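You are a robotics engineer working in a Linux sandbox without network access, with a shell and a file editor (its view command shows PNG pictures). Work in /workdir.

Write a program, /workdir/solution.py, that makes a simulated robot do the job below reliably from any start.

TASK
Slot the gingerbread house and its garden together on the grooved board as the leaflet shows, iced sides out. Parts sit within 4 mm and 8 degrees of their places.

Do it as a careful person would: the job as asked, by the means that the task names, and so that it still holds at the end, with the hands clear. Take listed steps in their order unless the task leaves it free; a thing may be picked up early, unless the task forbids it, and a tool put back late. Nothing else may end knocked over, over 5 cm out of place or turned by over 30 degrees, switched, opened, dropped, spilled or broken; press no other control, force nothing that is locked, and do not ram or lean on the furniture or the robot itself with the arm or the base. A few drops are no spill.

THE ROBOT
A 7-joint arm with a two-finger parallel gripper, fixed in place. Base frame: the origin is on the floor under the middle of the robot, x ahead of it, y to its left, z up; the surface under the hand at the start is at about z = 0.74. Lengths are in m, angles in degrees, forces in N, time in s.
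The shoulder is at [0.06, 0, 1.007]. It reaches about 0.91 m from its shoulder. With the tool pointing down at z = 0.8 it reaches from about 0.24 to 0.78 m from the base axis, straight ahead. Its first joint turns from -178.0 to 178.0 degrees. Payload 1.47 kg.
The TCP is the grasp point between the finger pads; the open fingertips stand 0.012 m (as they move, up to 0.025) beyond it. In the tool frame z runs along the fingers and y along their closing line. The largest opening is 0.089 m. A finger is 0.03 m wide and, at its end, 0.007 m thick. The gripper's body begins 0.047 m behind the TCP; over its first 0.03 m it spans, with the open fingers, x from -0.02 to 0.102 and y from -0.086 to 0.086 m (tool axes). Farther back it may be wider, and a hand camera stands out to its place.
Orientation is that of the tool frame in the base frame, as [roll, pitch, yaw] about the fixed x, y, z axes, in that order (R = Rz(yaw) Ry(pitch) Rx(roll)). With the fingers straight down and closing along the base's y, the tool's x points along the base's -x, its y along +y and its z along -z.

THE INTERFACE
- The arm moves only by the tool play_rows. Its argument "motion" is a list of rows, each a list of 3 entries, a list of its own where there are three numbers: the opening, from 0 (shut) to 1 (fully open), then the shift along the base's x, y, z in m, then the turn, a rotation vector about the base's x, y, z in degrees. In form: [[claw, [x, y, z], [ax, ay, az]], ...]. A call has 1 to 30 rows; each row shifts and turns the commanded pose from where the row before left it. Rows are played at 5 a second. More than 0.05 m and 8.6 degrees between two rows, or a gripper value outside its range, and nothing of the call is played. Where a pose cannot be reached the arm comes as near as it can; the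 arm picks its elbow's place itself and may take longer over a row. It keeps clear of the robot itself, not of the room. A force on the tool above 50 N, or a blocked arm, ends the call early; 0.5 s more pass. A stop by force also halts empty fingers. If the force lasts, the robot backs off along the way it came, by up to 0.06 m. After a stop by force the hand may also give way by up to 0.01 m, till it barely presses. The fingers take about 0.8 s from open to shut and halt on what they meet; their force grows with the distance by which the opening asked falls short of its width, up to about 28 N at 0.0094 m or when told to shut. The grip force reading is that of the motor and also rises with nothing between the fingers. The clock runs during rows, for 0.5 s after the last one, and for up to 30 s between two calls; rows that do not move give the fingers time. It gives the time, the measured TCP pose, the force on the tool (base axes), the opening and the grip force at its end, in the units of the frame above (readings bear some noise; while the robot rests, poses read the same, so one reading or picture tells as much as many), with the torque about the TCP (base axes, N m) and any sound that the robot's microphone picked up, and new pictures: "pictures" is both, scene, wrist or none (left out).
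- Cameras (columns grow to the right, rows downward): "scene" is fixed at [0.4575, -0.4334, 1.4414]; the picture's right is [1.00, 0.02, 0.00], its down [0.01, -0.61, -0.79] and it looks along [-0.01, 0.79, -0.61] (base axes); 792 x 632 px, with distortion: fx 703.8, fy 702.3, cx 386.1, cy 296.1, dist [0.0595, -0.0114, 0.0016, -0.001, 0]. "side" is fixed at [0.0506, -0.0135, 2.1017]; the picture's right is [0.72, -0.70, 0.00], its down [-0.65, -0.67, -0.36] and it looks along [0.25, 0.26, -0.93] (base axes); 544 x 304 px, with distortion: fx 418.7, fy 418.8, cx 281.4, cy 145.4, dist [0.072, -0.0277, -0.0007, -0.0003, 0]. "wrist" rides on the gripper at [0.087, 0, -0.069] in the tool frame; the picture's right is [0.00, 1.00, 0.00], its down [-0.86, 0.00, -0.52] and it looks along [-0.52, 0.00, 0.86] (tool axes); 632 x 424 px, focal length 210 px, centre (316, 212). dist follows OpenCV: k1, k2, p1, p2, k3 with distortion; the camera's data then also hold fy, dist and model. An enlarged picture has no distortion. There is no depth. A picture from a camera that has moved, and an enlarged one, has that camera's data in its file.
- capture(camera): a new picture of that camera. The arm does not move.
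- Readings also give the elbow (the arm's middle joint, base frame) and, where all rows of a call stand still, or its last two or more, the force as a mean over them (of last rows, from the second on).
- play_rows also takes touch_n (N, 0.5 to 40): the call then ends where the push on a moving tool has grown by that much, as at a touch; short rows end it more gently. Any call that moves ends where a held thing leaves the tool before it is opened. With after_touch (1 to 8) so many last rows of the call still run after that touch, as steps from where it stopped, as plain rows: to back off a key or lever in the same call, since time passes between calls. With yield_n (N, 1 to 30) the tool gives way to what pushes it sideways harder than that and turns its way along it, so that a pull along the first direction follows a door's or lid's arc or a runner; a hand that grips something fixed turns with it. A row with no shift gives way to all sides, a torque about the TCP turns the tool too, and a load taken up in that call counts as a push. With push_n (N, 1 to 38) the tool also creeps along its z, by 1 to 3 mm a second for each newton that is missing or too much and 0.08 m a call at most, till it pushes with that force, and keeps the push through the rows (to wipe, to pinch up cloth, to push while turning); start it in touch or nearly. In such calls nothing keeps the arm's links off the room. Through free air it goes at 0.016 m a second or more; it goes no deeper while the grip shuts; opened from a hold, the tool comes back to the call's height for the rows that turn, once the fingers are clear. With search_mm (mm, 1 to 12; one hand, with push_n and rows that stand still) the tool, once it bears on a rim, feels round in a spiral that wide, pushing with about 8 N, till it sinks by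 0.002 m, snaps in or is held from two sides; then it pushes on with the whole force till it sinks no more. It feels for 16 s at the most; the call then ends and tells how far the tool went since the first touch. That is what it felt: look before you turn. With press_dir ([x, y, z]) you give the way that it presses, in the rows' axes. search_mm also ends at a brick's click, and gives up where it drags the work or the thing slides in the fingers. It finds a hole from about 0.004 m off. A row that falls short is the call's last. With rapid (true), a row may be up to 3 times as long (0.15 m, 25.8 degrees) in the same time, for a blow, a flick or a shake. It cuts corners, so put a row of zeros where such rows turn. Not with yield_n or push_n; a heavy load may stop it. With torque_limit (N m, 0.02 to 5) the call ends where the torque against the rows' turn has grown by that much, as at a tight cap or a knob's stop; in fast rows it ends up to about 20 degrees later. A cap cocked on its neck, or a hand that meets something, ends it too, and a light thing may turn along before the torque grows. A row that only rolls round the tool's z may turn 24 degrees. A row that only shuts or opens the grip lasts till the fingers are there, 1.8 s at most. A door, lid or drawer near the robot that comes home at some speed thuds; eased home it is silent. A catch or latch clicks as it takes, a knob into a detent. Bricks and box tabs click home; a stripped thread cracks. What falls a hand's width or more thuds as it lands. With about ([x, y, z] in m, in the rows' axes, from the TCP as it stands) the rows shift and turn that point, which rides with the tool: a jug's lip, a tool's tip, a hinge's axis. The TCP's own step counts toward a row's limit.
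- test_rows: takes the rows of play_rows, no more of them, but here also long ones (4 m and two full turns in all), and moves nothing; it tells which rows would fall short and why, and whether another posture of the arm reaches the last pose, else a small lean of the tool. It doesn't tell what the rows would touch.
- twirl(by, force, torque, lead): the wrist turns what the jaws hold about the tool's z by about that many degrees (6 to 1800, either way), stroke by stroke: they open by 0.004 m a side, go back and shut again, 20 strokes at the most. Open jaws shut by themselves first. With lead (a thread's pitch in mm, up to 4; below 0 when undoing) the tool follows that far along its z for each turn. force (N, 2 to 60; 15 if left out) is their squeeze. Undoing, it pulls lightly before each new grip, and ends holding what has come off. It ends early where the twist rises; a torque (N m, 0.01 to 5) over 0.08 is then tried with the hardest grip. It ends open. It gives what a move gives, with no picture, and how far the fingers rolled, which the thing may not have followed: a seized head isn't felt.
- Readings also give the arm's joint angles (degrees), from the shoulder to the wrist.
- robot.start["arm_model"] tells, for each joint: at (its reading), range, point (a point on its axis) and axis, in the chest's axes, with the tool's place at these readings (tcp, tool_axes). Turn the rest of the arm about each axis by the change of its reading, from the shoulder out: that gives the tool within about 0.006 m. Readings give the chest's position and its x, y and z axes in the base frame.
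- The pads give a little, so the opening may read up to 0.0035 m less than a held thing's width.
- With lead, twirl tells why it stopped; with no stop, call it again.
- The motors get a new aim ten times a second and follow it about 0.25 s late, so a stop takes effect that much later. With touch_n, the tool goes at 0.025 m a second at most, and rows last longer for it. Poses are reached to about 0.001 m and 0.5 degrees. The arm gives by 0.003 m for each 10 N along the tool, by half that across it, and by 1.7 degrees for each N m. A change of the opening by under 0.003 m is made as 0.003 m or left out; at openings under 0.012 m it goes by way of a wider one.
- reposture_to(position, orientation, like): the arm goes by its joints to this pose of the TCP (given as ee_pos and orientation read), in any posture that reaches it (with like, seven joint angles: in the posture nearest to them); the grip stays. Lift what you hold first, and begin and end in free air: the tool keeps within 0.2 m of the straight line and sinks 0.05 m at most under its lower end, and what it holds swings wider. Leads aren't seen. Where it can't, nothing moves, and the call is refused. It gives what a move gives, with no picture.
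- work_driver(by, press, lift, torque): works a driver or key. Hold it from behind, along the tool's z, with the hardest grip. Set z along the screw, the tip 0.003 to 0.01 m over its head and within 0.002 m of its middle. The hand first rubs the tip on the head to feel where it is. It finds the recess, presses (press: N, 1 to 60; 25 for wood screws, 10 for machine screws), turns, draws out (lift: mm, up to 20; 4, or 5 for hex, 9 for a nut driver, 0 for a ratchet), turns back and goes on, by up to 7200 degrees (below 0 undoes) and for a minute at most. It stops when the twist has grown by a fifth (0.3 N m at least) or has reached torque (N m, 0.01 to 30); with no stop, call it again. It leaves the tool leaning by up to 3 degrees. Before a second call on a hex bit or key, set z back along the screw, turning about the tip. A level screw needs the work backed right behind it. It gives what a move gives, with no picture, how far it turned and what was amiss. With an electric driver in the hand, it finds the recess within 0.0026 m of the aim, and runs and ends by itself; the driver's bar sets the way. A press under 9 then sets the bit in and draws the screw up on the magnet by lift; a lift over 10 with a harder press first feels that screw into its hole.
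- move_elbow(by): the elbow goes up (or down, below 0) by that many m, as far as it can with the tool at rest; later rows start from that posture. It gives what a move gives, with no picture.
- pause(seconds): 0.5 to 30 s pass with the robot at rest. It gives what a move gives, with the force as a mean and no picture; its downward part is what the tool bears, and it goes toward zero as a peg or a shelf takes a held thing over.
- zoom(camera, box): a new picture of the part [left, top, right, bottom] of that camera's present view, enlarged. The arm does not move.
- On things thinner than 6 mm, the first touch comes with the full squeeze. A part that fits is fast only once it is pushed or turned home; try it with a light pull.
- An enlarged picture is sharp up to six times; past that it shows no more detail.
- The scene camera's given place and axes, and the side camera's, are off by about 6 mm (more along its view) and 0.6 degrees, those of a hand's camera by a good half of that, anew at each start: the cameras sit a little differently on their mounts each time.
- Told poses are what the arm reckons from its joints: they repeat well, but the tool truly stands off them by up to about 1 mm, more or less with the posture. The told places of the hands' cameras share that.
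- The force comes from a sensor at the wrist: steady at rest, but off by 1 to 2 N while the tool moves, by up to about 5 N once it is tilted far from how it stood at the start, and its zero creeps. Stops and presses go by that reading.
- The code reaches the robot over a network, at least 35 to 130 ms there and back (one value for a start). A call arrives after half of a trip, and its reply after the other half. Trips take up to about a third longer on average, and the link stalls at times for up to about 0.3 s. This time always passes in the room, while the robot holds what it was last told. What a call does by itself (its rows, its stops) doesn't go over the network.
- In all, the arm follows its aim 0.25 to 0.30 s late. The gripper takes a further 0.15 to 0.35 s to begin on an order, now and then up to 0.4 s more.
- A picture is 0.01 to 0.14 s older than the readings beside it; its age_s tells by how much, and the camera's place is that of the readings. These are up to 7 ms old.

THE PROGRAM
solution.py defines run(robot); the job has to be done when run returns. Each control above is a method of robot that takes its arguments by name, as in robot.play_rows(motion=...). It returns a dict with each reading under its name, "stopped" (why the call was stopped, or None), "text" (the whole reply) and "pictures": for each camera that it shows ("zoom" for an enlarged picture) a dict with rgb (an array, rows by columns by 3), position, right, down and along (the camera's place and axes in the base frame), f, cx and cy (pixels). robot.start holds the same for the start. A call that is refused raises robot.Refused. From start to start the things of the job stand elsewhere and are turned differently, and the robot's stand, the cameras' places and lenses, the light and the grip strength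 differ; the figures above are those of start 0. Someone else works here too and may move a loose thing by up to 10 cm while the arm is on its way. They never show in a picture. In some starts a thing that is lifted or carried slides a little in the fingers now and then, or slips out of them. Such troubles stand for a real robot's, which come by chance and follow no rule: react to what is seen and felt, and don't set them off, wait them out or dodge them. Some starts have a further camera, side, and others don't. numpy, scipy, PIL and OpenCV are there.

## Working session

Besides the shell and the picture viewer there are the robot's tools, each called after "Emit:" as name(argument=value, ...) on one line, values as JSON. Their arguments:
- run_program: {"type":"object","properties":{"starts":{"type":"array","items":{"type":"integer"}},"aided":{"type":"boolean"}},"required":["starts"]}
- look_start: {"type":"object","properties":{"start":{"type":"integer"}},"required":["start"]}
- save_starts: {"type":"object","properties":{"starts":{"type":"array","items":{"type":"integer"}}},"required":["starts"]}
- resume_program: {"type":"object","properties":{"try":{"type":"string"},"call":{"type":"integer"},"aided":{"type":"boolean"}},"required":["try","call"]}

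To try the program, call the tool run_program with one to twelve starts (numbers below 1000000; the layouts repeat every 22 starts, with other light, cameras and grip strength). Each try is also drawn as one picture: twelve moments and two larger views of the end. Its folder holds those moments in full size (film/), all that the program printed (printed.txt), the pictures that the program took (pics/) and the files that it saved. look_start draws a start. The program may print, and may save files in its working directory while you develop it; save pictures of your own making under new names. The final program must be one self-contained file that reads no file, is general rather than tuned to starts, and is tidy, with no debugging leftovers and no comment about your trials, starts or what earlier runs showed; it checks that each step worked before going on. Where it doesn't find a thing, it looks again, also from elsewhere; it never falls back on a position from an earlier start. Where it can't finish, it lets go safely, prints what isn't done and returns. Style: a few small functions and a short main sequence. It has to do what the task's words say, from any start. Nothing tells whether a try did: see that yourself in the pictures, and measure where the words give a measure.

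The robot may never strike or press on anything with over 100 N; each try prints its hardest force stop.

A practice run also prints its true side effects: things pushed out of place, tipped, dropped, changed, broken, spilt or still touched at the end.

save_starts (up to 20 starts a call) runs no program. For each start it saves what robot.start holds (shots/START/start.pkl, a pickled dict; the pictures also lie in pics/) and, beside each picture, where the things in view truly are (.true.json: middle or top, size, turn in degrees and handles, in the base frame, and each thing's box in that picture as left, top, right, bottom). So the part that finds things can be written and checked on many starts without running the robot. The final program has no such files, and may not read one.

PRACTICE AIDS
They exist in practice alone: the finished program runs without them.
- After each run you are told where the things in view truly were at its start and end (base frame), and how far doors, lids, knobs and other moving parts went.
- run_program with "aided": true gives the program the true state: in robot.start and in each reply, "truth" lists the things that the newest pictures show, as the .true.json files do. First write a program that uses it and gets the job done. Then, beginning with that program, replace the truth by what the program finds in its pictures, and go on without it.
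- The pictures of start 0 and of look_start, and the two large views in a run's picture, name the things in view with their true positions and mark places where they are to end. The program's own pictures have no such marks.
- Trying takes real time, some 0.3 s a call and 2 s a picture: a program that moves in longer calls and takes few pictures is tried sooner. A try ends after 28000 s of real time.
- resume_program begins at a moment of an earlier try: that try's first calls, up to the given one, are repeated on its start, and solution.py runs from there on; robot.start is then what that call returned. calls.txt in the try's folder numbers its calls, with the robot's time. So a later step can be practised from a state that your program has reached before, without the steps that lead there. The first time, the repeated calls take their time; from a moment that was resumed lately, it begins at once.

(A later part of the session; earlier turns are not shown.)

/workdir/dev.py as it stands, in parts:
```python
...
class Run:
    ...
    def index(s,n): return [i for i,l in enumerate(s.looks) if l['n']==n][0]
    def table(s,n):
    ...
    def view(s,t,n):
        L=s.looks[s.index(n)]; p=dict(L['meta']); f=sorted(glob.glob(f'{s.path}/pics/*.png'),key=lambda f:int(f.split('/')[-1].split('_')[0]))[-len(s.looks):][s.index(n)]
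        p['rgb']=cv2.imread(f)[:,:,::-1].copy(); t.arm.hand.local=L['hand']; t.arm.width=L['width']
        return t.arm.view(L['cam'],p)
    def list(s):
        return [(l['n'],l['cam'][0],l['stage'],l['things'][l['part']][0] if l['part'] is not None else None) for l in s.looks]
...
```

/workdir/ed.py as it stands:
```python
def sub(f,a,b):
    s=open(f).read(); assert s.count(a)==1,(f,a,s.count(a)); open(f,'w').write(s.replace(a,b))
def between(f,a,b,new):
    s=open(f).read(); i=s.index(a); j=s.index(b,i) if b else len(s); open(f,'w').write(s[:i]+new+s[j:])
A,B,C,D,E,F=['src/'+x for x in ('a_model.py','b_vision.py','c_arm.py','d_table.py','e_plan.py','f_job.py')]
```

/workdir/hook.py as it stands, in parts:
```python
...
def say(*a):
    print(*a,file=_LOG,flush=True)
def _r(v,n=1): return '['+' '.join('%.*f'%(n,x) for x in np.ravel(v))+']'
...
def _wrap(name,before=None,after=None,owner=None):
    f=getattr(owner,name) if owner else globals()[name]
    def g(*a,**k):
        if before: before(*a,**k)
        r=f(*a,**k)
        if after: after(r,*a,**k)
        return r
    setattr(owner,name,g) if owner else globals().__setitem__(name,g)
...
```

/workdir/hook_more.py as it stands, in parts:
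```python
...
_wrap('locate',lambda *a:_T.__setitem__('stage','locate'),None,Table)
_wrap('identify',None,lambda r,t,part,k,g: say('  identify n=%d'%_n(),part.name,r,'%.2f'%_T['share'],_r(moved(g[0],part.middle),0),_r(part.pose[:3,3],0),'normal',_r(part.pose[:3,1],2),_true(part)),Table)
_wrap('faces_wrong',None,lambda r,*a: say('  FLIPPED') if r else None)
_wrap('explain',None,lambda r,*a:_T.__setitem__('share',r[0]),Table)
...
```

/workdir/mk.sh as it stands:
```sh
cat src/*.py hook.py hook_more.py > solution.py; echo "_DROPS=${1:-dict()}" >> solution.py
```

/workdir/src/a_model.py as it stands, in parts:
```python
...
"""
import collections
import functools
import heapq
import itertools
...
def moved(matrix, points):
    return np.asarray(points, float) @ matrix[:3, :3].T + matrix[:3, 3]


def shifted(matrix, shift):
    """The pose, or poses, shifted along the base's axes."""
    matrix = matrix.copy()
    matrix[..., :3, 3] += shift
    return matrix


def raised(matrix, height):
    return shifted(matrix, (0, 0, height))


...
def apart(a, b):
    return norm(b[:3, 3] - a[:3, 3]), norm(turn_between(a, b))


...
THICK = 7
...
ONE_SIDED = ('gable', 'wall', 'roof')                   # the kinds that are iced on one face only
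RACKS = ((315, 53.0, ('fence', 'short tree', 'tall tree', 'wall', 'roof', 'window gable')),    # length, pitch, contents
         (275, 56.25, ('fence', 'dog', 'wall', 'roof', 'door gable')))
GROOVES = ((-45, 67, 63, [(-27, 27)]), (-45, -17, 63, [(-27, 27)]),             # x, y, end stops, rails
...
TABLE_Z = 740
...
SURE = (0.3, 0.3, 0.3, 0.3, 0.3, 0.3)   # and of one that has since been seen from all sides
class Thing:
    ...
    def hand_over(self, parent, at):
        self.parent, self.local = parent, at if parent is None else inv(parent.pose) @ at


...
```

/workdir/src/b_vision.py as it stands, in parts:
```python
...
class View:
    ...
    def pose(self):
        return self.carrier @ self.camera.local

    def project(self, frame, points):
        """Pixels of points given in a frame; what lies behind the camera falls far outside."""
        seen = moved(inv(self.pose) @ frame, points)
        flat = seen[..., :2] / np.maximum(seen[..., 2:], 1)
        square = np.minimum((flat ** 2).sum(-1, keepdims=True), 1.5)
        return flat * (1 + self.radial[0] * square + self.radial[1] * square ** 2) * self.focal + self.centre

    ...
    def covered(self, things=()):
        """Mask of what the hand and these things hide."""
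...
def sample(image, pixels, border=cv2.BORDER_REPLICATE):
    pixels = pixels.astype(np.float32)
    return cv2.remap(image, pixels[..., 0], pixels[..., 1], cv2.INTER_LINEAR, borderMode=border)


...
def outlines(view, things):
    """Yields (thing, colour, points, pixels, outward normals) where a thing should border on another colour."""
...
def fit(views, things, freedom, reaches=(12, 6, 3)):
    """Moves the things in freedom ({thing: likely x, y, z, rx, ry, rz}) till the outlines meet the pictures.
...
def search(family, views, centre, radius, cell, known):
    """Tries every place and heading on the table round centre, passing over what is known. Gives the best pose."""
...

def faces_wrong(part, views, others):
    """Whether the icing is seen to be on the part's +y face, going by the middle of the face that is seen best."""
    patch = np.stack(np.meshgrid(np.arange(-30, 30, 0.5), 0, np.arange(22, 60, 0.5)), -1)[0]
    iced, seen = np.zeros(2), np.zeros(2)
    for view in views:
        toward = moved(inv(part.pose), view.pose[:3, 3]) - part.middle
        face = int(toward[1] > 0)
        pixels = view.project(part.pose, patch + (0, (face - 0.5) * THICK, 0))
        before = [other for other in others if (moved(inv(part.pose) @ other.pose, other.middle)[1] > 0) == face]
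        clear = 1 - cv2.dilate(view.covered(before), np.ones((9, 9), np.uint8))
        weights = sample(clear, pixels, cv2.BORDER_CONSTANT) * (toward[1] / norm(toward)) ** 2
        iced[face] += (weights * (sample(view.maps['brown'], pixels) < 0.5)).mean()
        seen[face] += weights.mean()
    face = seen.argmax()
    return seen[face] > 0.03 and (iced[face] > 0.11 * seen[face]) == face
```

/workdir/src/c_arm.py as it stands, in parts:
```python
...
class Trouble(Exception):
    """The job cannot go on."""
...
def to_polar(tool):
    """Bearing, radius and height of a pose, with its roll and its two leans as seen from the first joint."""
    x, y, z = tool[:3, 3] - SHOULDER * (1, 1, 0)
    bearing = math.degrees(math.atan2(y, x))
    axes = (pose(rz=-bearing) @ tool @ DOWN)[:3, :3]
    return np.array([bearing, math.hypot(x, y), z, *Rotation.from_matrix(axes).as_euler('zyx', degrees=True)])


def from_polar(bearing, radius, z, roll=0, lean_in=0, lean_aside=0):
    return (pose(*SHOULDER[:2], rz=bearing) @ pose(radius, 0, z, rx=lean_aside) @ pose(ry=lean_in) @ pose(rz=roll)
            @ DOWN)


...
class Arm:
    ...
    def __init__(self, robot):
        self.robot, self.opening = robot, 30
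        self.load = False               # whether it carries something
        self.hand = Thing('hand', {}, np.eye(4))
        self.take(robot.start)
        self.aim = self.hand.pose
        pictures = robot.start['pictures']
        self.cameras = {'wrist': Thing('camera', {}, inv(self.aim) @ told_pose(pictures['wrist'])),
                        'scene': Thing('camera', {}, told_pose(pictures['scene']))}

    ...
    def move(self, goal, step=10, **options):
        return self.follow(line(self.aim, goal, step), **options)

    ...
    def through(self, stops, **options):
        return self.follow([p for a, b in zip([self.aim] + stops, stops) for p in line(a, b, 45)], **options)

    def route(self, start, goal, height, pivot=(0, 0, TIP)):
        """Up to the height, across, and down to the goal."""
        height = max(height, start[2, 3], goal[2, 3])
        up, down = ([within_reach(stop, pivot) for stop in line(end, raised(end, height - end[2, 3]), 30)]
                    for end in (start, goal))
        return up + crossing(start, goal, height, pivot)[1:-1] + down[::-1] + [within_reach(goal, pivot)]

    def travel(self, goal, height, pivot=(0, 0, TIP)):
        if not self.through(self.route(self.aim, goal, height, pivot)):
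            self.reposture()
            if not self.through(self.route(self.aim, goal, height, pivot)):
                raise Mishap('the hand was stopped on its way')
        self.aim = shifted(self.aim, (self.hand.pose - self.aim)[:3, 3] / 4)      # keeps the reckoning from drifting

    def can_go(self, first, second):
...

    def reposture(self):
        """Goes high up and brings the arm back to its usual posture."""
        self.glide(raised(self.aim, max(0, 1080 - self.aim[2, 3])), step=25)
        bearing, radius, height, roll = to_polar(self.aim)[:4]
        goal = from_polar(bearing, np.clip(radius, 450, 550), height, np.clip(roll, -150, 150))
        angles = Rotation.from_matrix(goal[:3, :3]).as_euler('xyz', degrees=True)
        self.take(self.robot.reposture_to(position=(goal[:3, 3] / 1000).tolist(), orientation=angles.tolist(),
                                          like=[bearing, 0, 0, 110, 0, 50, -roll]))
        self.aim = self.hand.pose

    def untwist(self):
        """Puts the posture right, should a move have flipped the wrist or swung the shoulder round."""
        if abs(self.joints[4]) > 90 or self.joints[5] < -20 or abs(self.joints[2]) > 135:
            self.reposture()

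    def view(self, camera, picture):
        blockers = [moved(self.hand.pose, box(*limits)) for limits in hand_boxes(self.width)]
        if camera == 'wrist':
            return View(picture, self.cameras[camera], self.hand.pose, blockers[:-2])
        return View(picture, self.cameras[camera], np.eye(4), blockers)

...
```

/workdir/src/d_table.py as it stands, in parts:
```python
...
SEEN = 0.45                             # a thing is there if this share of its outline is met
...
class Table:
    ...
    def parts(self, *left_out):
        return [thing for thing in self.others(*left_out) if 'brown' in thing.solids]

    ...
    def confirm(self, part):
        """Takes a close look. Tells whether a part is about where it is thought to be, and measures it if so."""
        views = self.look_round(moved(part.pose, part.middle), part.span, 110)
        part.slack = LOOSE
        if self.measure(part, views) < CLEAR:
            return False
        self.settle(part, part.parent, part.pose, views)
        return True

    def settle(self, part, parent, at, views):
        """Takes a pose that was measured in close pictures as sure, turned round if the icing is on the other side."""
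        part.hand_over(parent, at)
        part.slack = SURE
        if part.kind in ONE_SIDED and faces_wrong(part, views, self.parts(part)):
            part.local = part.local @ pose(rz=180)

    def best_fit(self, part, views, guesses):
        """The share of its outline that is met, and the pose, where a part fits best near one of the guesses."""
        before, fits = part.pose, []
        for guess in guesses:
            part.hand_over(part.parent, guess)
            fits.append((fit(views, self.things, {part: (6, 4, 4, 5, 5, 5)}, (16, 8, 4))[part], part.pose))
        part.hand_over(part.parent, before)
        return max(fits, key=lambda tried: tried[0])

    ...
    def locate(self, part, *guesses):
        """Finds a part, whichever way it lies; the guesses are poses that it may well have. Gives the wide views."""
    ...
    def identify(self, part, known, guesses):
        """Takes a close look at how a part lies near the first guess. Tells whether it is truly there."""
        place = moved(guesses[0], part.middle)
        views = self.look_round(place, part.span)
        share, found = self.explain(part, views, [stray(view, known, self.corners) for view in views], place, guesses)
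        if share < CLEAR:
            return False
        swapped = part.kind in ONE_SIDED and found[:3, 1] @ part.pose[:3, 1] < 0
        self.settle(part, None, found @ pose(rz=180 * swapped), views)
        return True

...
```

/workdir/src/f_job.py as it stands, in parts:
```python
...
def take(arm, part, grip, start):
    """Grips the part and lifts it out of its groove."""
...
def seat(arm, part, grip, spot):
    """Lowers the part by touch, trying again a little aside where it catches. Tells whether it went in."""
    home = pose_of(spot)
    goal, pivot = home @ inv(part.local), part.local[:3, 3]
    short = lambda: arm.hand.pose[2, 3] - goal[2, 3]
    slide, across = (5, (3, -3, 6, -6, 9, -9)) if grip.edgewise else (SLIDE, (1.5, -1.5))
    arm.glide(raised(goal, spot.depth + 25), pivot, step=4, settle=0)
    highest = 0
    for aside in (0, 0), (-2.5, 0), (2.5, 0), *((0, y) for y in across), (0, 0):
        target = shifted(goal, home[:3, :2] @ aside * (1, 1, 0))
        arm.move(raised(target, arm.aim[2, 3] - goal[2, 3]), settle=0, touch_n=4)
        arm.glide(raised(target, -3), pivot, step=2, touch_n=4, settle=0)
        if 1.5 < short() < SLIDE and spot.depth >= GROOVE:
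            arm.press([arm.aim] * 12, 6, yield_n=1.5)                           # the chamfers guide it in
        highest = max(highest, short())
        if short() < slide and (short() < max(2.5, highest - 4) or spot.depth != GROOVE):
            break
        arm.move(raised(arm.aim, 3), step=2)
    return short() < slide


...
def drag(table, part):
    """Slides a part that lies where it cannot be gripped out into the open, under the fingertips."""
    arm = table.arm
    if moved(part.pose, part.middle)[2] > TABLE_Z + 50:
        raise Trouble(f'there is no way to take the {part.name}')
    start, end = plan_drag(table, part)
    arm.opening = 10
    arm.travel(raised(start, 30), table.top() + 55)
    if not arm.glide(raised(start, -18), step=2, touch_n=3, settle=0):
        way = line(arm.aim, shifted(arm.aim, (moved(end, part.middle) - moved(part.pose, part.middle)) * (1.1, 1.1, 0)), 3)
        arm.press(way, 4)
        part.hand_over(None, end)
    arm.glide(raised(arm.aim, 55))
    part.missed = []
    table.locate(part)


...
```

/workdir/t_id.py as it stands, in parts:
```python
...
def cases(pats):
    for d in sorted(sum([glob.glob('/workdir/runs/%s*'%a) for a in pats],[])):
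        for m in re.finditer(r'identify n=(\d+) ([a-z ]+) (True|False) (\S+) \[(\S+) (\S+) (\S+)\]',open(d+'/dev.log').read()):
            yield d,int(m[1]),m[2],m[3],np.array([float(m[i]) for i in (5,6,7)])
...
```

```bash
cd /workdir && cat > t_v.py <<'EOF'
from dev import *
for d in ('031_start5','031_start8','031_start1'):
    r=Run(d); last=np.array(r.start['ee_pos'])*1e3; out=[]
    for n,name,k,rep in r.calls:
        if 'ee_pos' not in rep: continue
        p=np.array(rep['ee_pos'])*1e3
        if name=='play_rows':
            s=np.sum([x[1] for x in k['motion']],0)*1e3; e=p-last-s
            if not rep['stopped'] and 'push_n' not in k and norm(e)>1.8: out.append('%d %s %s prev:%s'%(n,e.round(1),'OOR' if 'out of reach' in rep['text'] else '',prev))
        last=p; prev=(name,str(rep.get('stopped'))[17:50],[x for x in k if x!='motion'])
    print(d,*out[:30],sep='\n  ')
r=Run('031_start5')
print([c for c in r.calls if c[0]==245][0][3]['text'])
EOF
python3 t_v.py
```

```text
031_start5
  168 [-0.7  0.4 -1.9]  prev:('play_rows', '', [])
  235 [-0.9 -0.3 -4.2]  prev:('play_rows', '', [])
  350 [-1.3 -0.7 -2.6]  prev:('play_rows', '', ['push_n', 'press_dir', 'yield_n'])
  355 [-0.9 -1.1 -3.9]  prev:('play_rows', '', [])
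031_start8
  230 [-0.5  1.4 -3.6]  prev:('play_rows', '', [])
  343 [-0.4  1.3 -1.2]  prev:('play_rows', '', [])
031_start1
  35 [ 1.3 -1.3 -0.3]  prev:('play_rows', '', [])
  38 [ 0.  -0.6 -2.3]  prev:('play_rows', '', ['push_n', 'press_dir', 'yield_n'])
  42 [-0.4 -0.5 -2.4]  prev:('play_rows', '', ['push_n', 'press_dir', 'yield_n'])
  46 [ 0.2 -0.1 -2.6]  prev:('play_rows', '', ['push_n', 'press_dir', 'yield_n'])
  120 [-0.8 -1.  -3.8]  prev:('play_rows', '', [])
  188 [0.3 0.3 2.3]  prev:('play_rows', '', ['touch_n'])
  189 [-0.5  0.2 -2.4]  prev:('play_rows', '', ['touch_n'])
  213 [-0.3  0.  -2.1]  prev:('play_rows', '', ['push_n', 'press_dir', 'yield_n'])
  217 [-0.7 -0.3 -2.3]  prev:('play_rows', '', ['push_n', 'press_dir', 'yield_n'])
  221 [-0.4 -0.3 -2.9]  prev:('play_rows', '', ['push_n', 'press_dir', 'yield_n'])
  225 [ 0.1 -0.1 -2.9]  prev:('play_rows', '', ['push_n', 'press_dir', 'yield_n'])
  229 [ 0.  -0.2 -2.9]  prev:('play_rows', '', ['push_n', 'press_dir', 'yield_n'])
  233 [-0.2 -0.3 -2. ]  prev:('play_rows', '', ['push_n', 'press_dir', 'yield_n'])
time_s: 586.6
ee_pos: [0.163, 0.3375, 0.8391]
orientation: [-179.9, -10.4, 132.8]
wrist_force: [0.1, -0.3, -0.2]
mean force: [0.41, -0.09, -0.31]
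moment: [0.06, 0.03, 0.0]
width: 0.0268
grasp_force: 0.0
joint angles: [34.5, -14.5, 36.2, 153.9, 30.4, 37.1, -87.0]
elbow: [0.0161, 0.007, 1.301]
joints allow a turn about the tool's z of: [200.0, -90.0]
chest position: [0.0001, -0.0, 1.0069]
chest axes: [[1.0, 0.0, 0.0], [0.0, 1.0, 0.0], [0.0, 0.0, 1.0]]
```

```bash
cd /workdir && cat > t_v.py <<'EOF'
from dev import *
for d,a,b in (('031_start5',229,236),('031_start1',116,121),('031_start5',349,356)):
    r=Run(d)
    for n,name,k,rep in r.calls:
        if a<=n<=b and name=='play_rows':
            print(n,len(k['motion']),k['motion'][0][0],(np.sum([x[1] for x in k['motion']],0)*1e3).round(1),{x:y for x,y in k.items() if x!='motion'},np.array(rep['ee_pos'])*1e3,rep['wrist_force'],rep['stopped'])
    print()
EOF
python3 t_v.py
```

```text
229 2 0.0 [ 0.4 -0.1 -5. ] {} [480.  380.1 902.2] [0.2, -0.2, -0.4] None
230 1 0.0 [0. 0. 0.] {'touch_n': 4} [479.9 380.1 902.2] [0.2, -0.5, -0.2] None
231 30 0.0 [  0.    0.  -59.4] {'touch_n': 4} [480.8 379.9 843. ] [0.0, -0.1, -0.2] None
232 18 0.0 [  0.    0.  -35.6] {'touch_n': 4} [480.6 380.6 812.1] [0.0, 0.0, 0.2] stopped in row 18: the force on the tool changed by as much as was asked; the commanded pose now lies on the row's line, as far along as the tool got
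233 12 0.0 [0. 0. 0.] {'push_n': 6, 'press_dir': [0, 0, -1], 'yield_n': 1.5} [481.8 380.5 810.4] [-0.3, -1.4, 6.7] None
234 3 0.21 [0. 0. 0.] {} [481.5 380.4 810.5] [0.1, -0.6, -0.4] None
235 13 0.21 [ 0.  0. 55.] {} [480.6 380.1 861.3] [-0.2, -0.3, -0.2] None
236 26 0.21 [-171.5  -13.   149.4] {} [ 309.2  367.2 1011.1] [0.1, -0.5, -0.4] None

116 30 0.0 [  0.   0. -60.] {'touch_n': 4} [525.2 352.7 889. ] [0.1, 0.0, -0.3] None
117 30 0.0 [  0.   0. -60.] {'touch_n': 4} [525.7 352.9 832.1] [-0.4, -0.1, 0.6] stopped in row 30: the force on the tool changed by as much as was asked; the commanded pose now lies on the row's line, as far along as the tool got
118 12 0.0 [0. 0. 0.] {'push_n': 6, 'press_dir': [0, 0, -1], 'yield_n': 1.5} [525.7 353.  832.1] [-0.2, 0.2, 6.1] None
119 3 0.21 [0. 0. 0.] {} [525.6 352.9 832.1] [-0.1, 0.1, 0.3] None
120 13 0.21 [ 0.  0. 55.] {} [524.8 351.9 883.3] [-0.3, 0.0, 0.2] None
121 11 0.21 [-148.3   -1.2   87.6] {} [376.6 350.6 970.8] [-1.1, 0.0, 0.6] None

349 12 0.0 [0. 0. 0.] {'push_n': 6, 'press_dir': [0, 0, -1], 'yield_n': 1.5} [560.  291.3 796.6] [-0.3, -0.4, 5.9] None
350 4 0.0 [0. 0. 3.] {} [558.7 290.6 797. ] [2.1, -0.1, 2.3] None
351 1 0.0 [-0.6  1.7  0. ] {'touch_n': 4} [558.  291.3 797. ] [1.3, -1.3, 3.3] None
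352 7 0.0 [  0.    0.  -12.5] {'touch_n': 4} [557.6 290.9 796.6] [1.3, -0.5, 0.7] stopped in row 3: the force on the tool changed by as much as was asked; the commanded pose now lies on the row's line, as far along as the tool got
353 12 0.0 [0. 0. 0.] {'push_n': 6, 'press_dir': [0, 0, -1], 'yield_n': 1.5} [557.3 289.  789.9] [1.4, -0.9, 5.0] None
354 3 0.21 [0. 0. 0.] {} [557.2 289.1 790. ] [0.7, -0.1, -0.1] None
355 13 0.21 [ 0.  0. 55.] {} [556.3 288.  841.1] [0.7, -0.3, -0.3] None
356 16 0.21 [-153.2    0.8  169.9] {} [ 402.7  288.9 1011.3] [0.3, -0.3, -0.4] None
```

```bash
cd /workdir && cat > t_v.py <<'EOF'
from dev import *
r=Run('031_start4')
print(r.start['arm_model'])
for n,name,k,rep in r.calls:
    if 214<=n and 'joint angles' in rep: print(n,name[:5],to_polar(pose(*np.array(rep['ee_pos'])*1e3,*rep['orientation'])).round(),np.round(rep['joint angles']),rep['elbow'])
for d in sorted(glob.glob('runs/031*')):
    r=Run(d[5:]); print(d,[n for n,name,k,rep in r.calls if name=='reposture_to'],[n for n,name,k,rep in r.calls if name=='play_rows' and 'out of reach' in rep['text']],np.abs([rep['joint angles'] for n,name,k,rep in r.calls if 'joint angles' in rep]).max(0))
EOF
python3 t_v.py
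```

```text
{'at': [89.19, 3.88, 0.2, 104.32, -0.01, 71.8, -90.57], 'range': [[-175.0, 175.0], [-116.0, 118.0], [-175.0, 175.0], [-3.0, 181.0], [-175.0, 175.0], [-95.0, 178.0], [-175.0, 175.0]], 'point': [[0.06, 0.0, 0.0], [0.06, 0.0, 0.0], [0.0603, 0.0198, 0.2923], [0.0608, 0.0722, 0.2888], [0.0645, 0.4218, 0.2554], [0.0645, 0.4218, 0.2554], [0.0653, 0.4977, 0.1584]], 'axis': [[0.0, 0.0, 1.0], [-0.9999, 0.0141, 0.0], [0.001, 0.0677, 0.9977], [-0.9999, 0.0106, 0.0002], [0.01, 0.9499, -0.3124], [-0.9999, 0.0106, 0.0001], [-0.0001, -0.0001, -1.0]], 'slides': [False, False, False, False, False, False, False], 'tcp': [0.0653, 0.4977, 0.0086], 'tool_axes': [[-1.0, 0.0007, 0.0001], [0.0007, 1.0, -0.0001], [-0.0001, -0.0001, -1.0]]}
214 play_ [  43.  601. 1015.    0.  -18.   -0.] [-13.  22.  65. 100. -27.  54.  17.] [0.198, 0.017, 1.2702]
216 play_ [  52.  524. 1014.   -0.  -29.    0.] [-65.  19. 120. 129. -31.  34.  22.] [0.132, -0.0452, 1.2921]
219 play_ [  78.  499.  843. -108.    3.   -9.] [-62. -22. 141. 117.   6.  50. 107.] [0.021, 0.1441, 1.265]
221 play_ [  78.  499.  788. -107.    3.  -10.] [-65. -28. 145. 118.  10.  43. 105.] [0.013, 0.173, 1.245]
222 play_ [  78.  499.  788. -107.    3.  -10.] [-65. -28. 145. 118.  10.  43. 105.] [0.013, 0.173, 1.245]
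223 play_ [  78.  499.  802. -108.    3.  -10.] [-64. -26. 143. 117.   9.  45. 105.] [0.014, 0.165, 1.25]
224 play_ [ 41. 474. 832.   1. -10.   4.] [-79. -16. 120. 134.  35.  32. -28.] [0.085, 0.1131, 1.2811]
226 play_ [ 41. 476. 827.   1. -10.   4.] [-81. -17. 121. 134.  37.  32. -29.] [0.086, 0.1191, 1.278]
227 play_ [ 41. 476. 826.   1. -10.   4.] [-81. -17. 121. 134.  37.  32. -29.] [0.0862, 0.1191, 1.279]
228 play_ [ 41. 476. 790.   1. -10.   4.] [-88. -23. 130. 133.  46.  29. -36.] [0.0949, 0.145, 1.2641]
229 play_ [ 41. 476. 790.   1. -10.   4.] [-88. -23. 130. 133.  46.  29. -36.] [0.0949, 0.145, 1.2641]
230 play_ [ 41. 476. 845.   1. -10.   4.] [-76. -14. 117. 134.  32.  34. -25.] [0.0831, 0.103, 1.2851]
231 play_ [  54.  388. 1015.   -0.  -17.    0.] [-83.  39. 144. 142. -30.  57.  24.] [0.1098, -0.1461, 1.261]
233 play_ [  41.  465. 1015.    0.   -7.   -0.] [-75.  16. 122. 119. -16.  63.  12.] [0.116, -0.0402, 1.2972]
235 play_ [  29.  388. 1015.   -0.  -18.   -0.] [-99.  44. 138. 141. -37.  60.  30.] [0.067, -0.1772, 1.2458]
237 play_ [  41.  330. 1015.   -0.   -6.    0.] [-91.  44. 144. 140. -27.  74.  25.] [0.087, -0.175, 1.2461]
239 play_ [  41.  330. 1080.   -0.   -6.    0.] [-90.  43. 148. 129. -24.  84.  24.] [0.087, -0.1679, 1.251]
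240 play_ [  41.  330. 1140.   -0.   -6.    0.] [-89.  40. 150. 118. -21.  92.  23.] [0.089, -0.1531, 1.261]
runs/031_start0 [] [265, 266] [175.6  70.5 101.9 149.3 122.6 124.1 121.5]
runs/031_start1 [245] [] [140.4  76.5 142.6 149.2  65.8  87.8 129.9]
runs/031_start10 [197] [] [135.7  68.2 150.2 149.   56.6  88.9 143.2]
runs/031_start2 [154] [] [125.8  58.  152.9 149.4  53.  100.6 127. ]
runs/031_start4 [] [] [ 99.3  78.7 149.7 149.4  60.4  99.7 130.5]
runs/031_start5 [] [] [ 79.6  66.6 123.1 155.7  56.4 101.8 125.4]
runs/031_start6 [85] [] [108.   58.1 151.  149.1  67.1 102.5 146.6]
runs/031_start8 [428] [] [113.7 100.3 143.2 163.1  87.4 130.3 163.8]
```

```bash
cd /workdir && cat > t_v.py <<'EOF'
from dev import *
ims=[]
for d,n,name in (('031_start0',60,'door gable'),('031_start6',364,'window gable')):
    r=Run(d); t,part=r.table(n); i=r.index(n); part=[x for x in t.things if x.name==name][0]
    for l in r.looks[i-3:i+1]:
        v=r.view(t,l['n']); im=v.rgb.astype(np.uint8).copy()
        toward = moved(inv(part.pose), v.pose[:3, 3]) - part.middle
        face=int(toward[1]>0)
        q=v.project(part.pose,np.array([(-30,0,22),(30,0,22),(30,0,60),(-30,0,60)])+(0,(face-.5)*7,0))
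        cv2.polylines(im,[q.astype(np.int32)],True,(0,255,0),1); cv2.putText(im,'%d %.2f'%(face,toward[1]/norm(toward)),(5,25),0,.8,(255,255,0),2)
        ims.append(cv2.resize(im,(420,282)))
cv2.imwrite('pics/v.png',np.vstack([np.hstack(ims[:4]),np.hstack(ims[4:])])[:,:,::-1])
EOF
python3 t_v.py
```

```text
(no output)
```

View /workdir/pics/v.png

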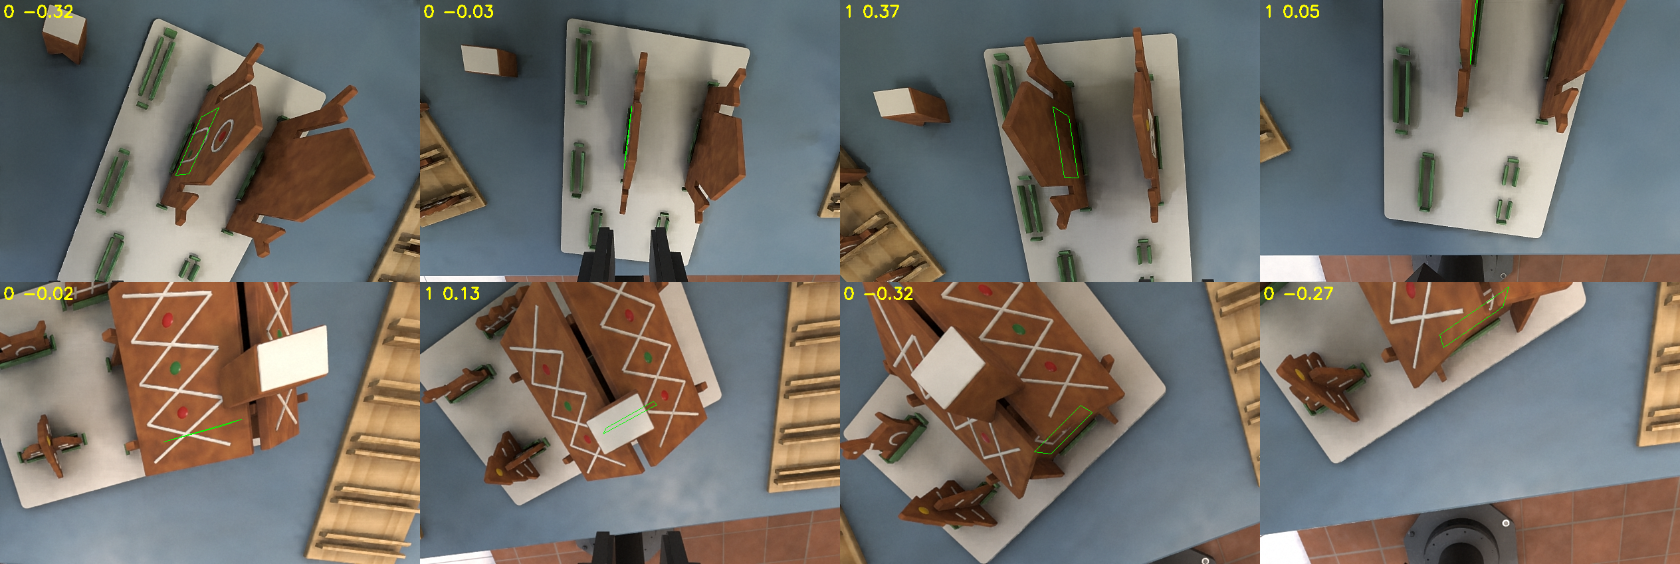

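```bash
cd /workdir && cat > t_v.py <<'EOF'
from dev import *
import re
def stats(part, views, others):
    patch = np.stack(np.meshgrid(np.arange(-30, 30, 0.5), 0, np.arange(22, 60, 0.5)), -1)[0]
    iced, seen = np.zeros(2), np.zeros(2)
    for view in views:
        toward = moved(inv(part.pose), view.pose[:3, 3]) - part.middle
        face = int(toward[1] > 0)
        pixels = view.project(part.pose, patch + (0, (face - 0.5) * THICK, 0))
        before = [other for other in others if (moved(inv(part.pose) @ other.pose, other.middle)[1] > 0) == face]
        clear = 1 - cv2.dilate(view.covered(before), np.ones((9, 9), np.uint8))
        weights = sample(clear, pixels, cv2.BORDER_CONSTANT) * (toward[1] / norm(toward)) ** 2
        if weights.any():
            g=sample(view.rgb[...,1], pixels); 
            iced[face] += (weights * (g > 1.5*np.median(g[weights>0]))).mean()
            seen[face] += weights.mean()
    return 'I %.2f(%.2f) P %.2f(%.2f)'%(iced[0]/(seen[0]+1e-9),seen[0],iced[1]/(seen[1]+1e-9),seen[1])
for d in sorted(glob.glob('runs/031*')+glob.glob('runs/029*')+glob.glob('runs/030*')):
    r=Run(d[5:]); log=open(d+'/dev.log').read(); o=[]
    for m in list(re.finditer(r'(measure|identify) n=(\d+) (door gable|window gable|wall|roof)',log))[:(4 if '031_start0' in d else 99)]:
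        n=int(m[2]); i=r.index(n)
        if i<4 or i+1>=len(r.looks) or r.looks[i]['key']!='zoom' or r.looks[i-3]['key']!='zoom': continue
        t,part=r.table(n); views=[r.view(t,l['n']) for l in r.looks[i-3:i+1]]
        if m[1]=='identify':
            t2,p2=r.table(r.looks[i+1]['n']); part.hand_over(None,t2.things[t.things.index(part)].pose)
            if part.name!=m[3] or t2.things[t.things.index(part)].parent is t2.arm.hand: continue
        if part.name==m[3]: o.append(m[1][0]+' '+m[3][:4]+' '+stats(part,views,t.parts(part)))
    print(d[5:],*o,sep=' | ')
EOF
python3 t_v.py
```

```text
029_start0 | i wind I 0.10(3.73) P 0.00(0.00) | m wind I 0.20(0.12) P 0.00(0.13) | m door I 0.08(0.06) P 0.02(0.14) | i wall I 0.37(0.11) P 0.00(0.09) | m wall I 0.24(0.03) P 0.00(0.18) | m wall I 0.27(0.07) P 0.11(0.03) | i roof I 0.15(3.75) P 0.00(0.00) | m roof I 0.15(3.62) P 0.00(0.00) | m roof I 0.18(0.42) P 0.34(0.01) | i roof I 0.20(0.82) P 0.00(0.00) | m roof I 0.17(1.16) P 0.00(0.00) | m roof I 0.15(2.20) P 0.00(0.00)
030_start2 | i wind I 0.12(2.99) P 0.00(0.00) | m wind I 0.08(3.64) P 0.00(0.00) | m wind I 0.19(0.17) P 0.00(0.13) | i door I 0.25(0.00) P 0.00(0.51) | m door I 0.12(0.09) P 0.00(0.18) | m wall I 0.25(0.02) P 0.00(0.03) | m wall I 0.28(0.03) P 0.07(0.12) | m roof I 0.16(1.75) P 0.00(0.00) | m roof I 0.18(1.21) P 0.00(0.00)
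030_start5 | i wind I 0.00(0.00) P 0.00(3.79) | m wind I 0.21(0.15) P 0.00(0.09) | i door I 0.00(0.00) P 0.00(0.86) | m door I 0.11(0.03) P 0.00(0.20) | m wall I 0.27(0.09) P 0.00(0.04) | m wall I 0.19(0.02) P 0.18(0.14) | i roof I 0.00(0.00) P 0.00(3.76) | m roof I 0.00(0.00) P 0.00(0.47) | i roof I 0.00(0.00) P 0.00(2.43)
030_start6 | m wind I 0.18(0.22) P 0.00(0.02) | m door I 0.17(0.03) P 0.00(0.31) | i wall I 0.28(0.13) P 0.00(0.03) | m wall I 0.19(0.04) P 0.00(0.18) | i wall I 0.05(0.12) P 0.11(0.01) | i wall I 0.28(0.69) P 0.00(0.00) | m wall I 0.29(0.16) P 0.06(0.03) | m roof I 0.17(1.24) P 0.00(0.00) | i roof I 0.00(0.00) P 0.00(3.65) | m roof I 0.00(0.00) P 0.00(0.47)
030_start8 | i wind I 0.26(0.06) P 0.00(0.05) | i door I 0.11(0.11) P 0.00(0.04) | m door I 0.12(0.03) P 0.00(0.20) | m wall I 0.23(0.06) P 0.00(0.15) | m wall I 0.29(0.14) P 0.00(0.07) | m roof I 0.18(1.66) P 0.00(0.00) | m roof I 0.18(1.95) P 0.00(0.00)
031_start0 | m wind I 0.16(0.12) P 0.00(0.13) | m door I 0.09(0.10) P 0.06(0.14)
031_start1 | m wind I 0.17(0.03) P 0.00(0.33) | m door I 0.12(0.29) P 0.00(0.03) | m wall I 0.29(0.07) P 0.00(0.15) | m wall I 0.26(0.15) P 0.00(0.06) | m roof I 0.17(1.56) P 0.00(0.00) | m roof I 0.16(1.80) P 0.00(0.00)
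031_start10 | m wind I 0.15(0.02) P 0.00(0.31) | m door I 0.10(0.29) P 0.00(0.04) | m wall I 0.30(0.08) P 0.00(0.15) | m wall I 0.28(0.14) P 0.00(0.07) | m roof I 0.18(1.59) P 0.00(0.00) | m roof I 0.17(1.91) P 0.00(0.00)
031_start2 | m wind I 0.18(0.17) P 0.00(0.12) | m door I 0.11(0.09) P 0.00(0.18) | m wall I 0.24(0.02) P 0.00(0.03) | m wall I 0.25(0.03) P 0.03(0.12) | m roof I 0.16(1.76) P 0.00(0.00) | m roof I 0.18(1.20) P 0.00(0.00)
031_start4 | m wind I 0.20(0.09) P 0.00(0.18) | m door I 0.10(0.15) P 0.00(0.12) | m wall I 0.28(0.13) P 0.00(0.03) | m wall I 0.27(0.03) P 0.00(0.22) | m roof I 0.17(1.55) P 0.00(0.00) | m roof I 0.19(1.17) P 0.00(0.00)
031_start5 | m wind I 0.16(0.15) P 0.00(0.09) | m door I 0.17(0.03) P 0.00(0.19) | m wall I 0.28(0.09) P 0.00(0.04) | i wall I 0.17(0.03) P 0.00(0.14) | m wall I 0.19(0.02) P 0.14(0.14) | m roof I 0.15(1.89) P 0.00(0.00) | m roof I 0.18(1.43) P 0.00(0.00)
031_start6 | m wind I 0.19(0.21) P 0.00(0.03) | m door I 0.11(0.03) P 0.00(0.31) | m wall I 0.19(0.04) P 0.00(0.18) | m wall I 0.29(0.16) P 0.22(0.03) | m roof I 0.17(1.24) P 0.00(0.00) | m roof I 0.17(1.52) P 0.00(0.00)
031_start8 | m wind I 0.25(0.06) P 0.00(0.04) | m door I 0.16(0.03) P 0.00(0.20) | m wall I 0.22(0.06) P 0.00(0.15) | m wall I 0.28(0.14) P 0.00(0.07) | m roof I 0.18(1.67) P 0.00(0.00) | m roof I 0.18(1.96) P 0.00(0.00)
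```

```bash
cd /workdir && cat > t_rev.py <<'EOF'
from dev import *
import re
for d in sorted(glob.glob('runs/031*')):
    r=Run(d[5:]); log=open(d+'/dev.log').read(); o=[]
    m=re.search(r'review n=(\d+) 12',log)
    if not m: continue
    n=int(m[1]); i=r.index(n); t,_=r.table(n); views=[r.view(t,l['n']) for l in r.looks[i-3:i+1]]
    for part in t.parts():
        cnt=sum(len(x[2]) for v in views for x in outlines(v,t.things) if x[0] is part)
        share = fit(views, t.things, {part: (0.1,) * 6}, (4,))[part]
        better, guess = t.best_fit(part, views, [part.pose @ pose(x) for x in (0, -20, 20)])
        o.append('%s %d %.2f>%.2f %.0f/%.0f'%(part.name[:4],cnt,share,better,*apart(guess,part.pose)))
    print(d[5:],*sorted(o),sep=' | ')
EOF
python3 t_rev.py
```

```text
031_start1 | chim 104 0.69>0.87 1/1 | dog 53 0.86>0.84 1/1 | door 17 0.74>0.74 1/1 | fenc 34 0.70>0.67 2/1 | fenc 38 0.73>0.73 1/2 | roof 130 0.73>0.89 3/1 | roof 141 0.83>0.92 1/0 | shor 18 0.71>0.74 1/1 | tall 51 0.51>0.86 2/1 | wall 10 0.45>0.77 1/1 | wall 7 0.65>0.67 1/0 | wind 19 0.72>0.77 2/1
031_start10 | chim 108 0.59>0.79 2/1 | dog 57 0.81>0.85 2/2 | door 25 0.80>0.79 0/0 | fenc 33 0.56>0.62 1/1 | fenc 34 0.68>0.64 1/1 | roof 143 0.69>0.94 3/1 | roof 144 0.75>0.92 1/0 | shor 16 0.73>0.79 3/1 | tall 53 0.81>0.87 2/1 | wall 5 0.60>0.65 2/0 | wall 9 0.68>0.75 13/5 | wind 21 0.71>0.77 3/2
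031_start2 | chim 96 0.86>0.84 1/1 | dog 55 0.77>0.86 1/2 | door 25 0.83>0.83 1/0 | fenc 31 0.78>0.79 1/2 | fenc 33 0.74>0.77 1/2 | roof 144 0.86>0.92 1/1 | roof 149 0.87>0.87 0/0 | shor 29 0.77>0.79 1/1 | tall 43 0.72>0.85 3/1 | wall 4 0.50>0.50 1/1 | wall 5 0.47>0.55 13/6 | wind 21 0.81>0.81 0/1
031_start5 | chim 92 0.41>0.90 2/0 | dog 66 0.75>0.88 2/1 | door 20 0.80>0.80 1/0 | fenc 27 0.81>0.78 3/2 | fenc 29 0.69>0.74 2/2 | roof 134 0.53>0.89 3/1 | roof 140 0.71>0.91 2/1 | shor 21 0.71>0.75 1/1 | tall 41 0.86>0.89 2/1 | wall 6 0.62>0.68 6/5 | wall 7 0.47>0.59 2/4 | wind 24 0.79>0.84 1/1
031_start6 | chim 85 0.77>0.90 2/1 | dog 42 0.83>0.87 4/4 | door 20 0.73>0.79 1/1 | fenc 33 0.81>0.77 1/1 | fenc 42 0.81>0.75 2/2 | roof 141 0.91>0.93 2/1 | roof 147 0.88>0.91 1/0 | shor 23 0.67>0.75 3/3 | tall 51 0.87>0.89 1/2 | wall 11 0.67>0.68 1/2 | wall 9 0.63>0.65 0/1 | wind 19 0.62>0.77 4/1
031_start8 | chim 114 0.27>0.80 2/1 | dog 60 0.81>0.82 1/1 | door 25 0.69>0.79 2/1 | fenc 33 0.81>0.86 2/2 | fenc 35 0.80>0.76 1/2 | roof 169 0.54>0.88 3/0 | roof 171 0.88>0.91 2/1 | shor 23 0.64>0.80 3/4 | tall 57 0.58>0.90 2/2 | wall 3 0.54>0.54 0/1 | wall 5 0.53>0.62 2/2 | wind 19 0.66>0.76 3/0
```

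```bash
cd /workdir && python3 - <<'EOF'
from ed import *
sub(A,"import collections\n","import collections\nimport contextlib\n")
between(B,"def faces_wrong(","",'''def iced_behind(part, views, others):
    """How much the views speak for the icing being on a part's +y face; below zero, they speak for its -y face."""
    patch = np.stack(np.meshgrid(np.arange(-30, 30, 0.5), 0, np.arange(22, 60, 0.5)), -1)[0]
    evidence = 0
    for view in views:
        toward = moved(inv(part.pose), view.pose[:3, 3]) - part.middle
        side = np.sign(toward[1])
        pixels = view.project(part.pose, patch + (0, side * THICK / 2, 0))
        before = [other for other in others if moved(inv(part.pose) @ other.pose, other.middle)[1] * side > 0]
        clear = sample(1 - cv2.dilate(view.covered(before), np.ones((9, 9), np.uint8)), pixels, cv2.BORDER_CONSTANT) > 0
        if clear.any():
            green = sample(view.rgb[..., 1], pixels)[clear]
            iced = (green > 1.5 * np.median(green)).mean()
            evidence += side * (iced - 0.045) * clear.mean() * (toward[1] / norm(toward)) ** 2
    return evidence


''')
sub(C,"""        self.aim = self.hand.pose

    def set_jaws""","""        self.aim = raised(self.hand.pose, -0.55 * force)                        # the arm gives by that much

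    def set_jaws""")
sub(C,"""        self.aim = shifted(self.aim, (self.hand.pose - self.aim)[:3, 3] / 4)      # keeps the reckoning from drifting
""","""        drift = (self.hand.pose - self.aim)[:3, 3]                              # the reckoning is put right by it
        self.aim = shifted(self.aim, drift - 0.75 * drift.clip(-1, 1))
""")
between(C,"    def reposture(self):","    def view(self",'''    def reposture(self):
        """Goes high up and brings the arm back to its usual posture, as far as that can be done."""
        bearing, _, height, roll = to_polar(self.aim)[:4]
        goal = from_polar(bearing, 490, max(height, 1080), np.clip(roll, -150, 150))
        angles = Rotation.from_matrix(goal[:3, :3]).as_euler('xyz', degrees=True)
        if not self.through(self.route(self.aim, goal, 1080)):
            with contextlib.suppress(self.robot.Refused):
                self.take(self.robot.move_elbow(by=0.3))
            self.through(self.route(self.aim, goal, 1080))
        with contextlib.suppress(self.robot.Refused):
            self.take(self.robot.reposture_to(position=(goal[:3, 3] / 1000).tolist(), orientation=angles.tolist(),
                                              like=[bearing, 0, 0, 110, 0, 50, -roll]))
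            self.aim = self.hand.pose

    def untwist(self):
        """Puts the posture right, should a move have flipped the wrist or swung the shoulder round."""
        if abs(self.joints[4]) > 90 or self.joints[5] < -20 or abs(self.joints[2]) > 100:
            self.reposture()

''')
between(D,"        self.settle(part, part.parent, part.pose, views)","    def best_fit",'''        part.slack = SURE
        return True

''')
between(D,"        swapped = part.kind in ONE_SIDED","",'''        before, part.slack = part.pose, SURE
        part.hand_over(None, found)
        if part.kind in ONE_SIDED:
            unturned = min(apart(before, found @ pose(rz=turn))[1] for turn in (0, 180)) < 20
            if iced_behind(part, views, self.parts(part)) > 0.025 * unturned * (found[:3, 1] @ before[:3, 1]):
                part.local = found @ pose(rz=180)
        return True

    def review(self, parts, views):
        """Finds anew those of the parts that the views show to have been pushed or knocked away."""
        for part in parts:
            share = fit(views, self.things, {part: (0.1,) * 6}, (4,))[part]
            better, guess = self.best_fit(part, views, [part.pose @ pose(x) for x in (0, -20, 20)])
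            gone, pushed = share < 0.3 and better < SEEN, better > share + 0.15 and max(apart(guess, part.pose)) > 5
            if (gone or pushed) and not self.confirm(part):
                self.locate(part, guess)


''')
sub(F,"        arm.move(raised(arm.aim, 3), step=2)","        arm.move(raised(arm.hand.pose, 2.5), step=3)")
sub(F,"""    if moved(part.pose, part.middle)[2] > TABLE_Z + 50:
        raise Trouble(f'there is no way to take the {part.name}')
""","""    if moved(part.pose, part.middle)[2] > TABLE_Z + 50 or abs(part.pose[2, 1]) < 0.5 and part.kind != 'chimney':
        if not part.missed:
            raise Trouble(f'there is no way to take the {part.name}')
        return part.missed.clear()              # it cannot be slid, so the grips that failed are tried again
""")
import re
for f in ('hook.py','hook_more.py'):
    s=open(f).read()
    s=s.replace("_wrap('faces_wrong',None,lambda r,*a: say('  FLIPPED') if r else None)","_wrap('iced_behind',None,lambda r,*a: say('  iced %.3f'%r))\n_wrap('reposture',lambda a:say('  REPOSTURE',_r(a.joints,0)),lambda r,a:say('  >',_r(a.joints,0)),Arm)")
    open(f,'w').write(s)
EOF
grep -n "faces_wrong\|settle(" src/*.py hook*.py; python3 t_survey.py 0; sh mk.sh; python3 -c "import solution"
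```

```text
0 boar  0.7  -0.2 wind  0.7  -0.4 door  1.1  -0.2 leaf  3.4  -0.1 chim  0.9   0.7 [1209.  686.] 45.0 2346 8.4s
```

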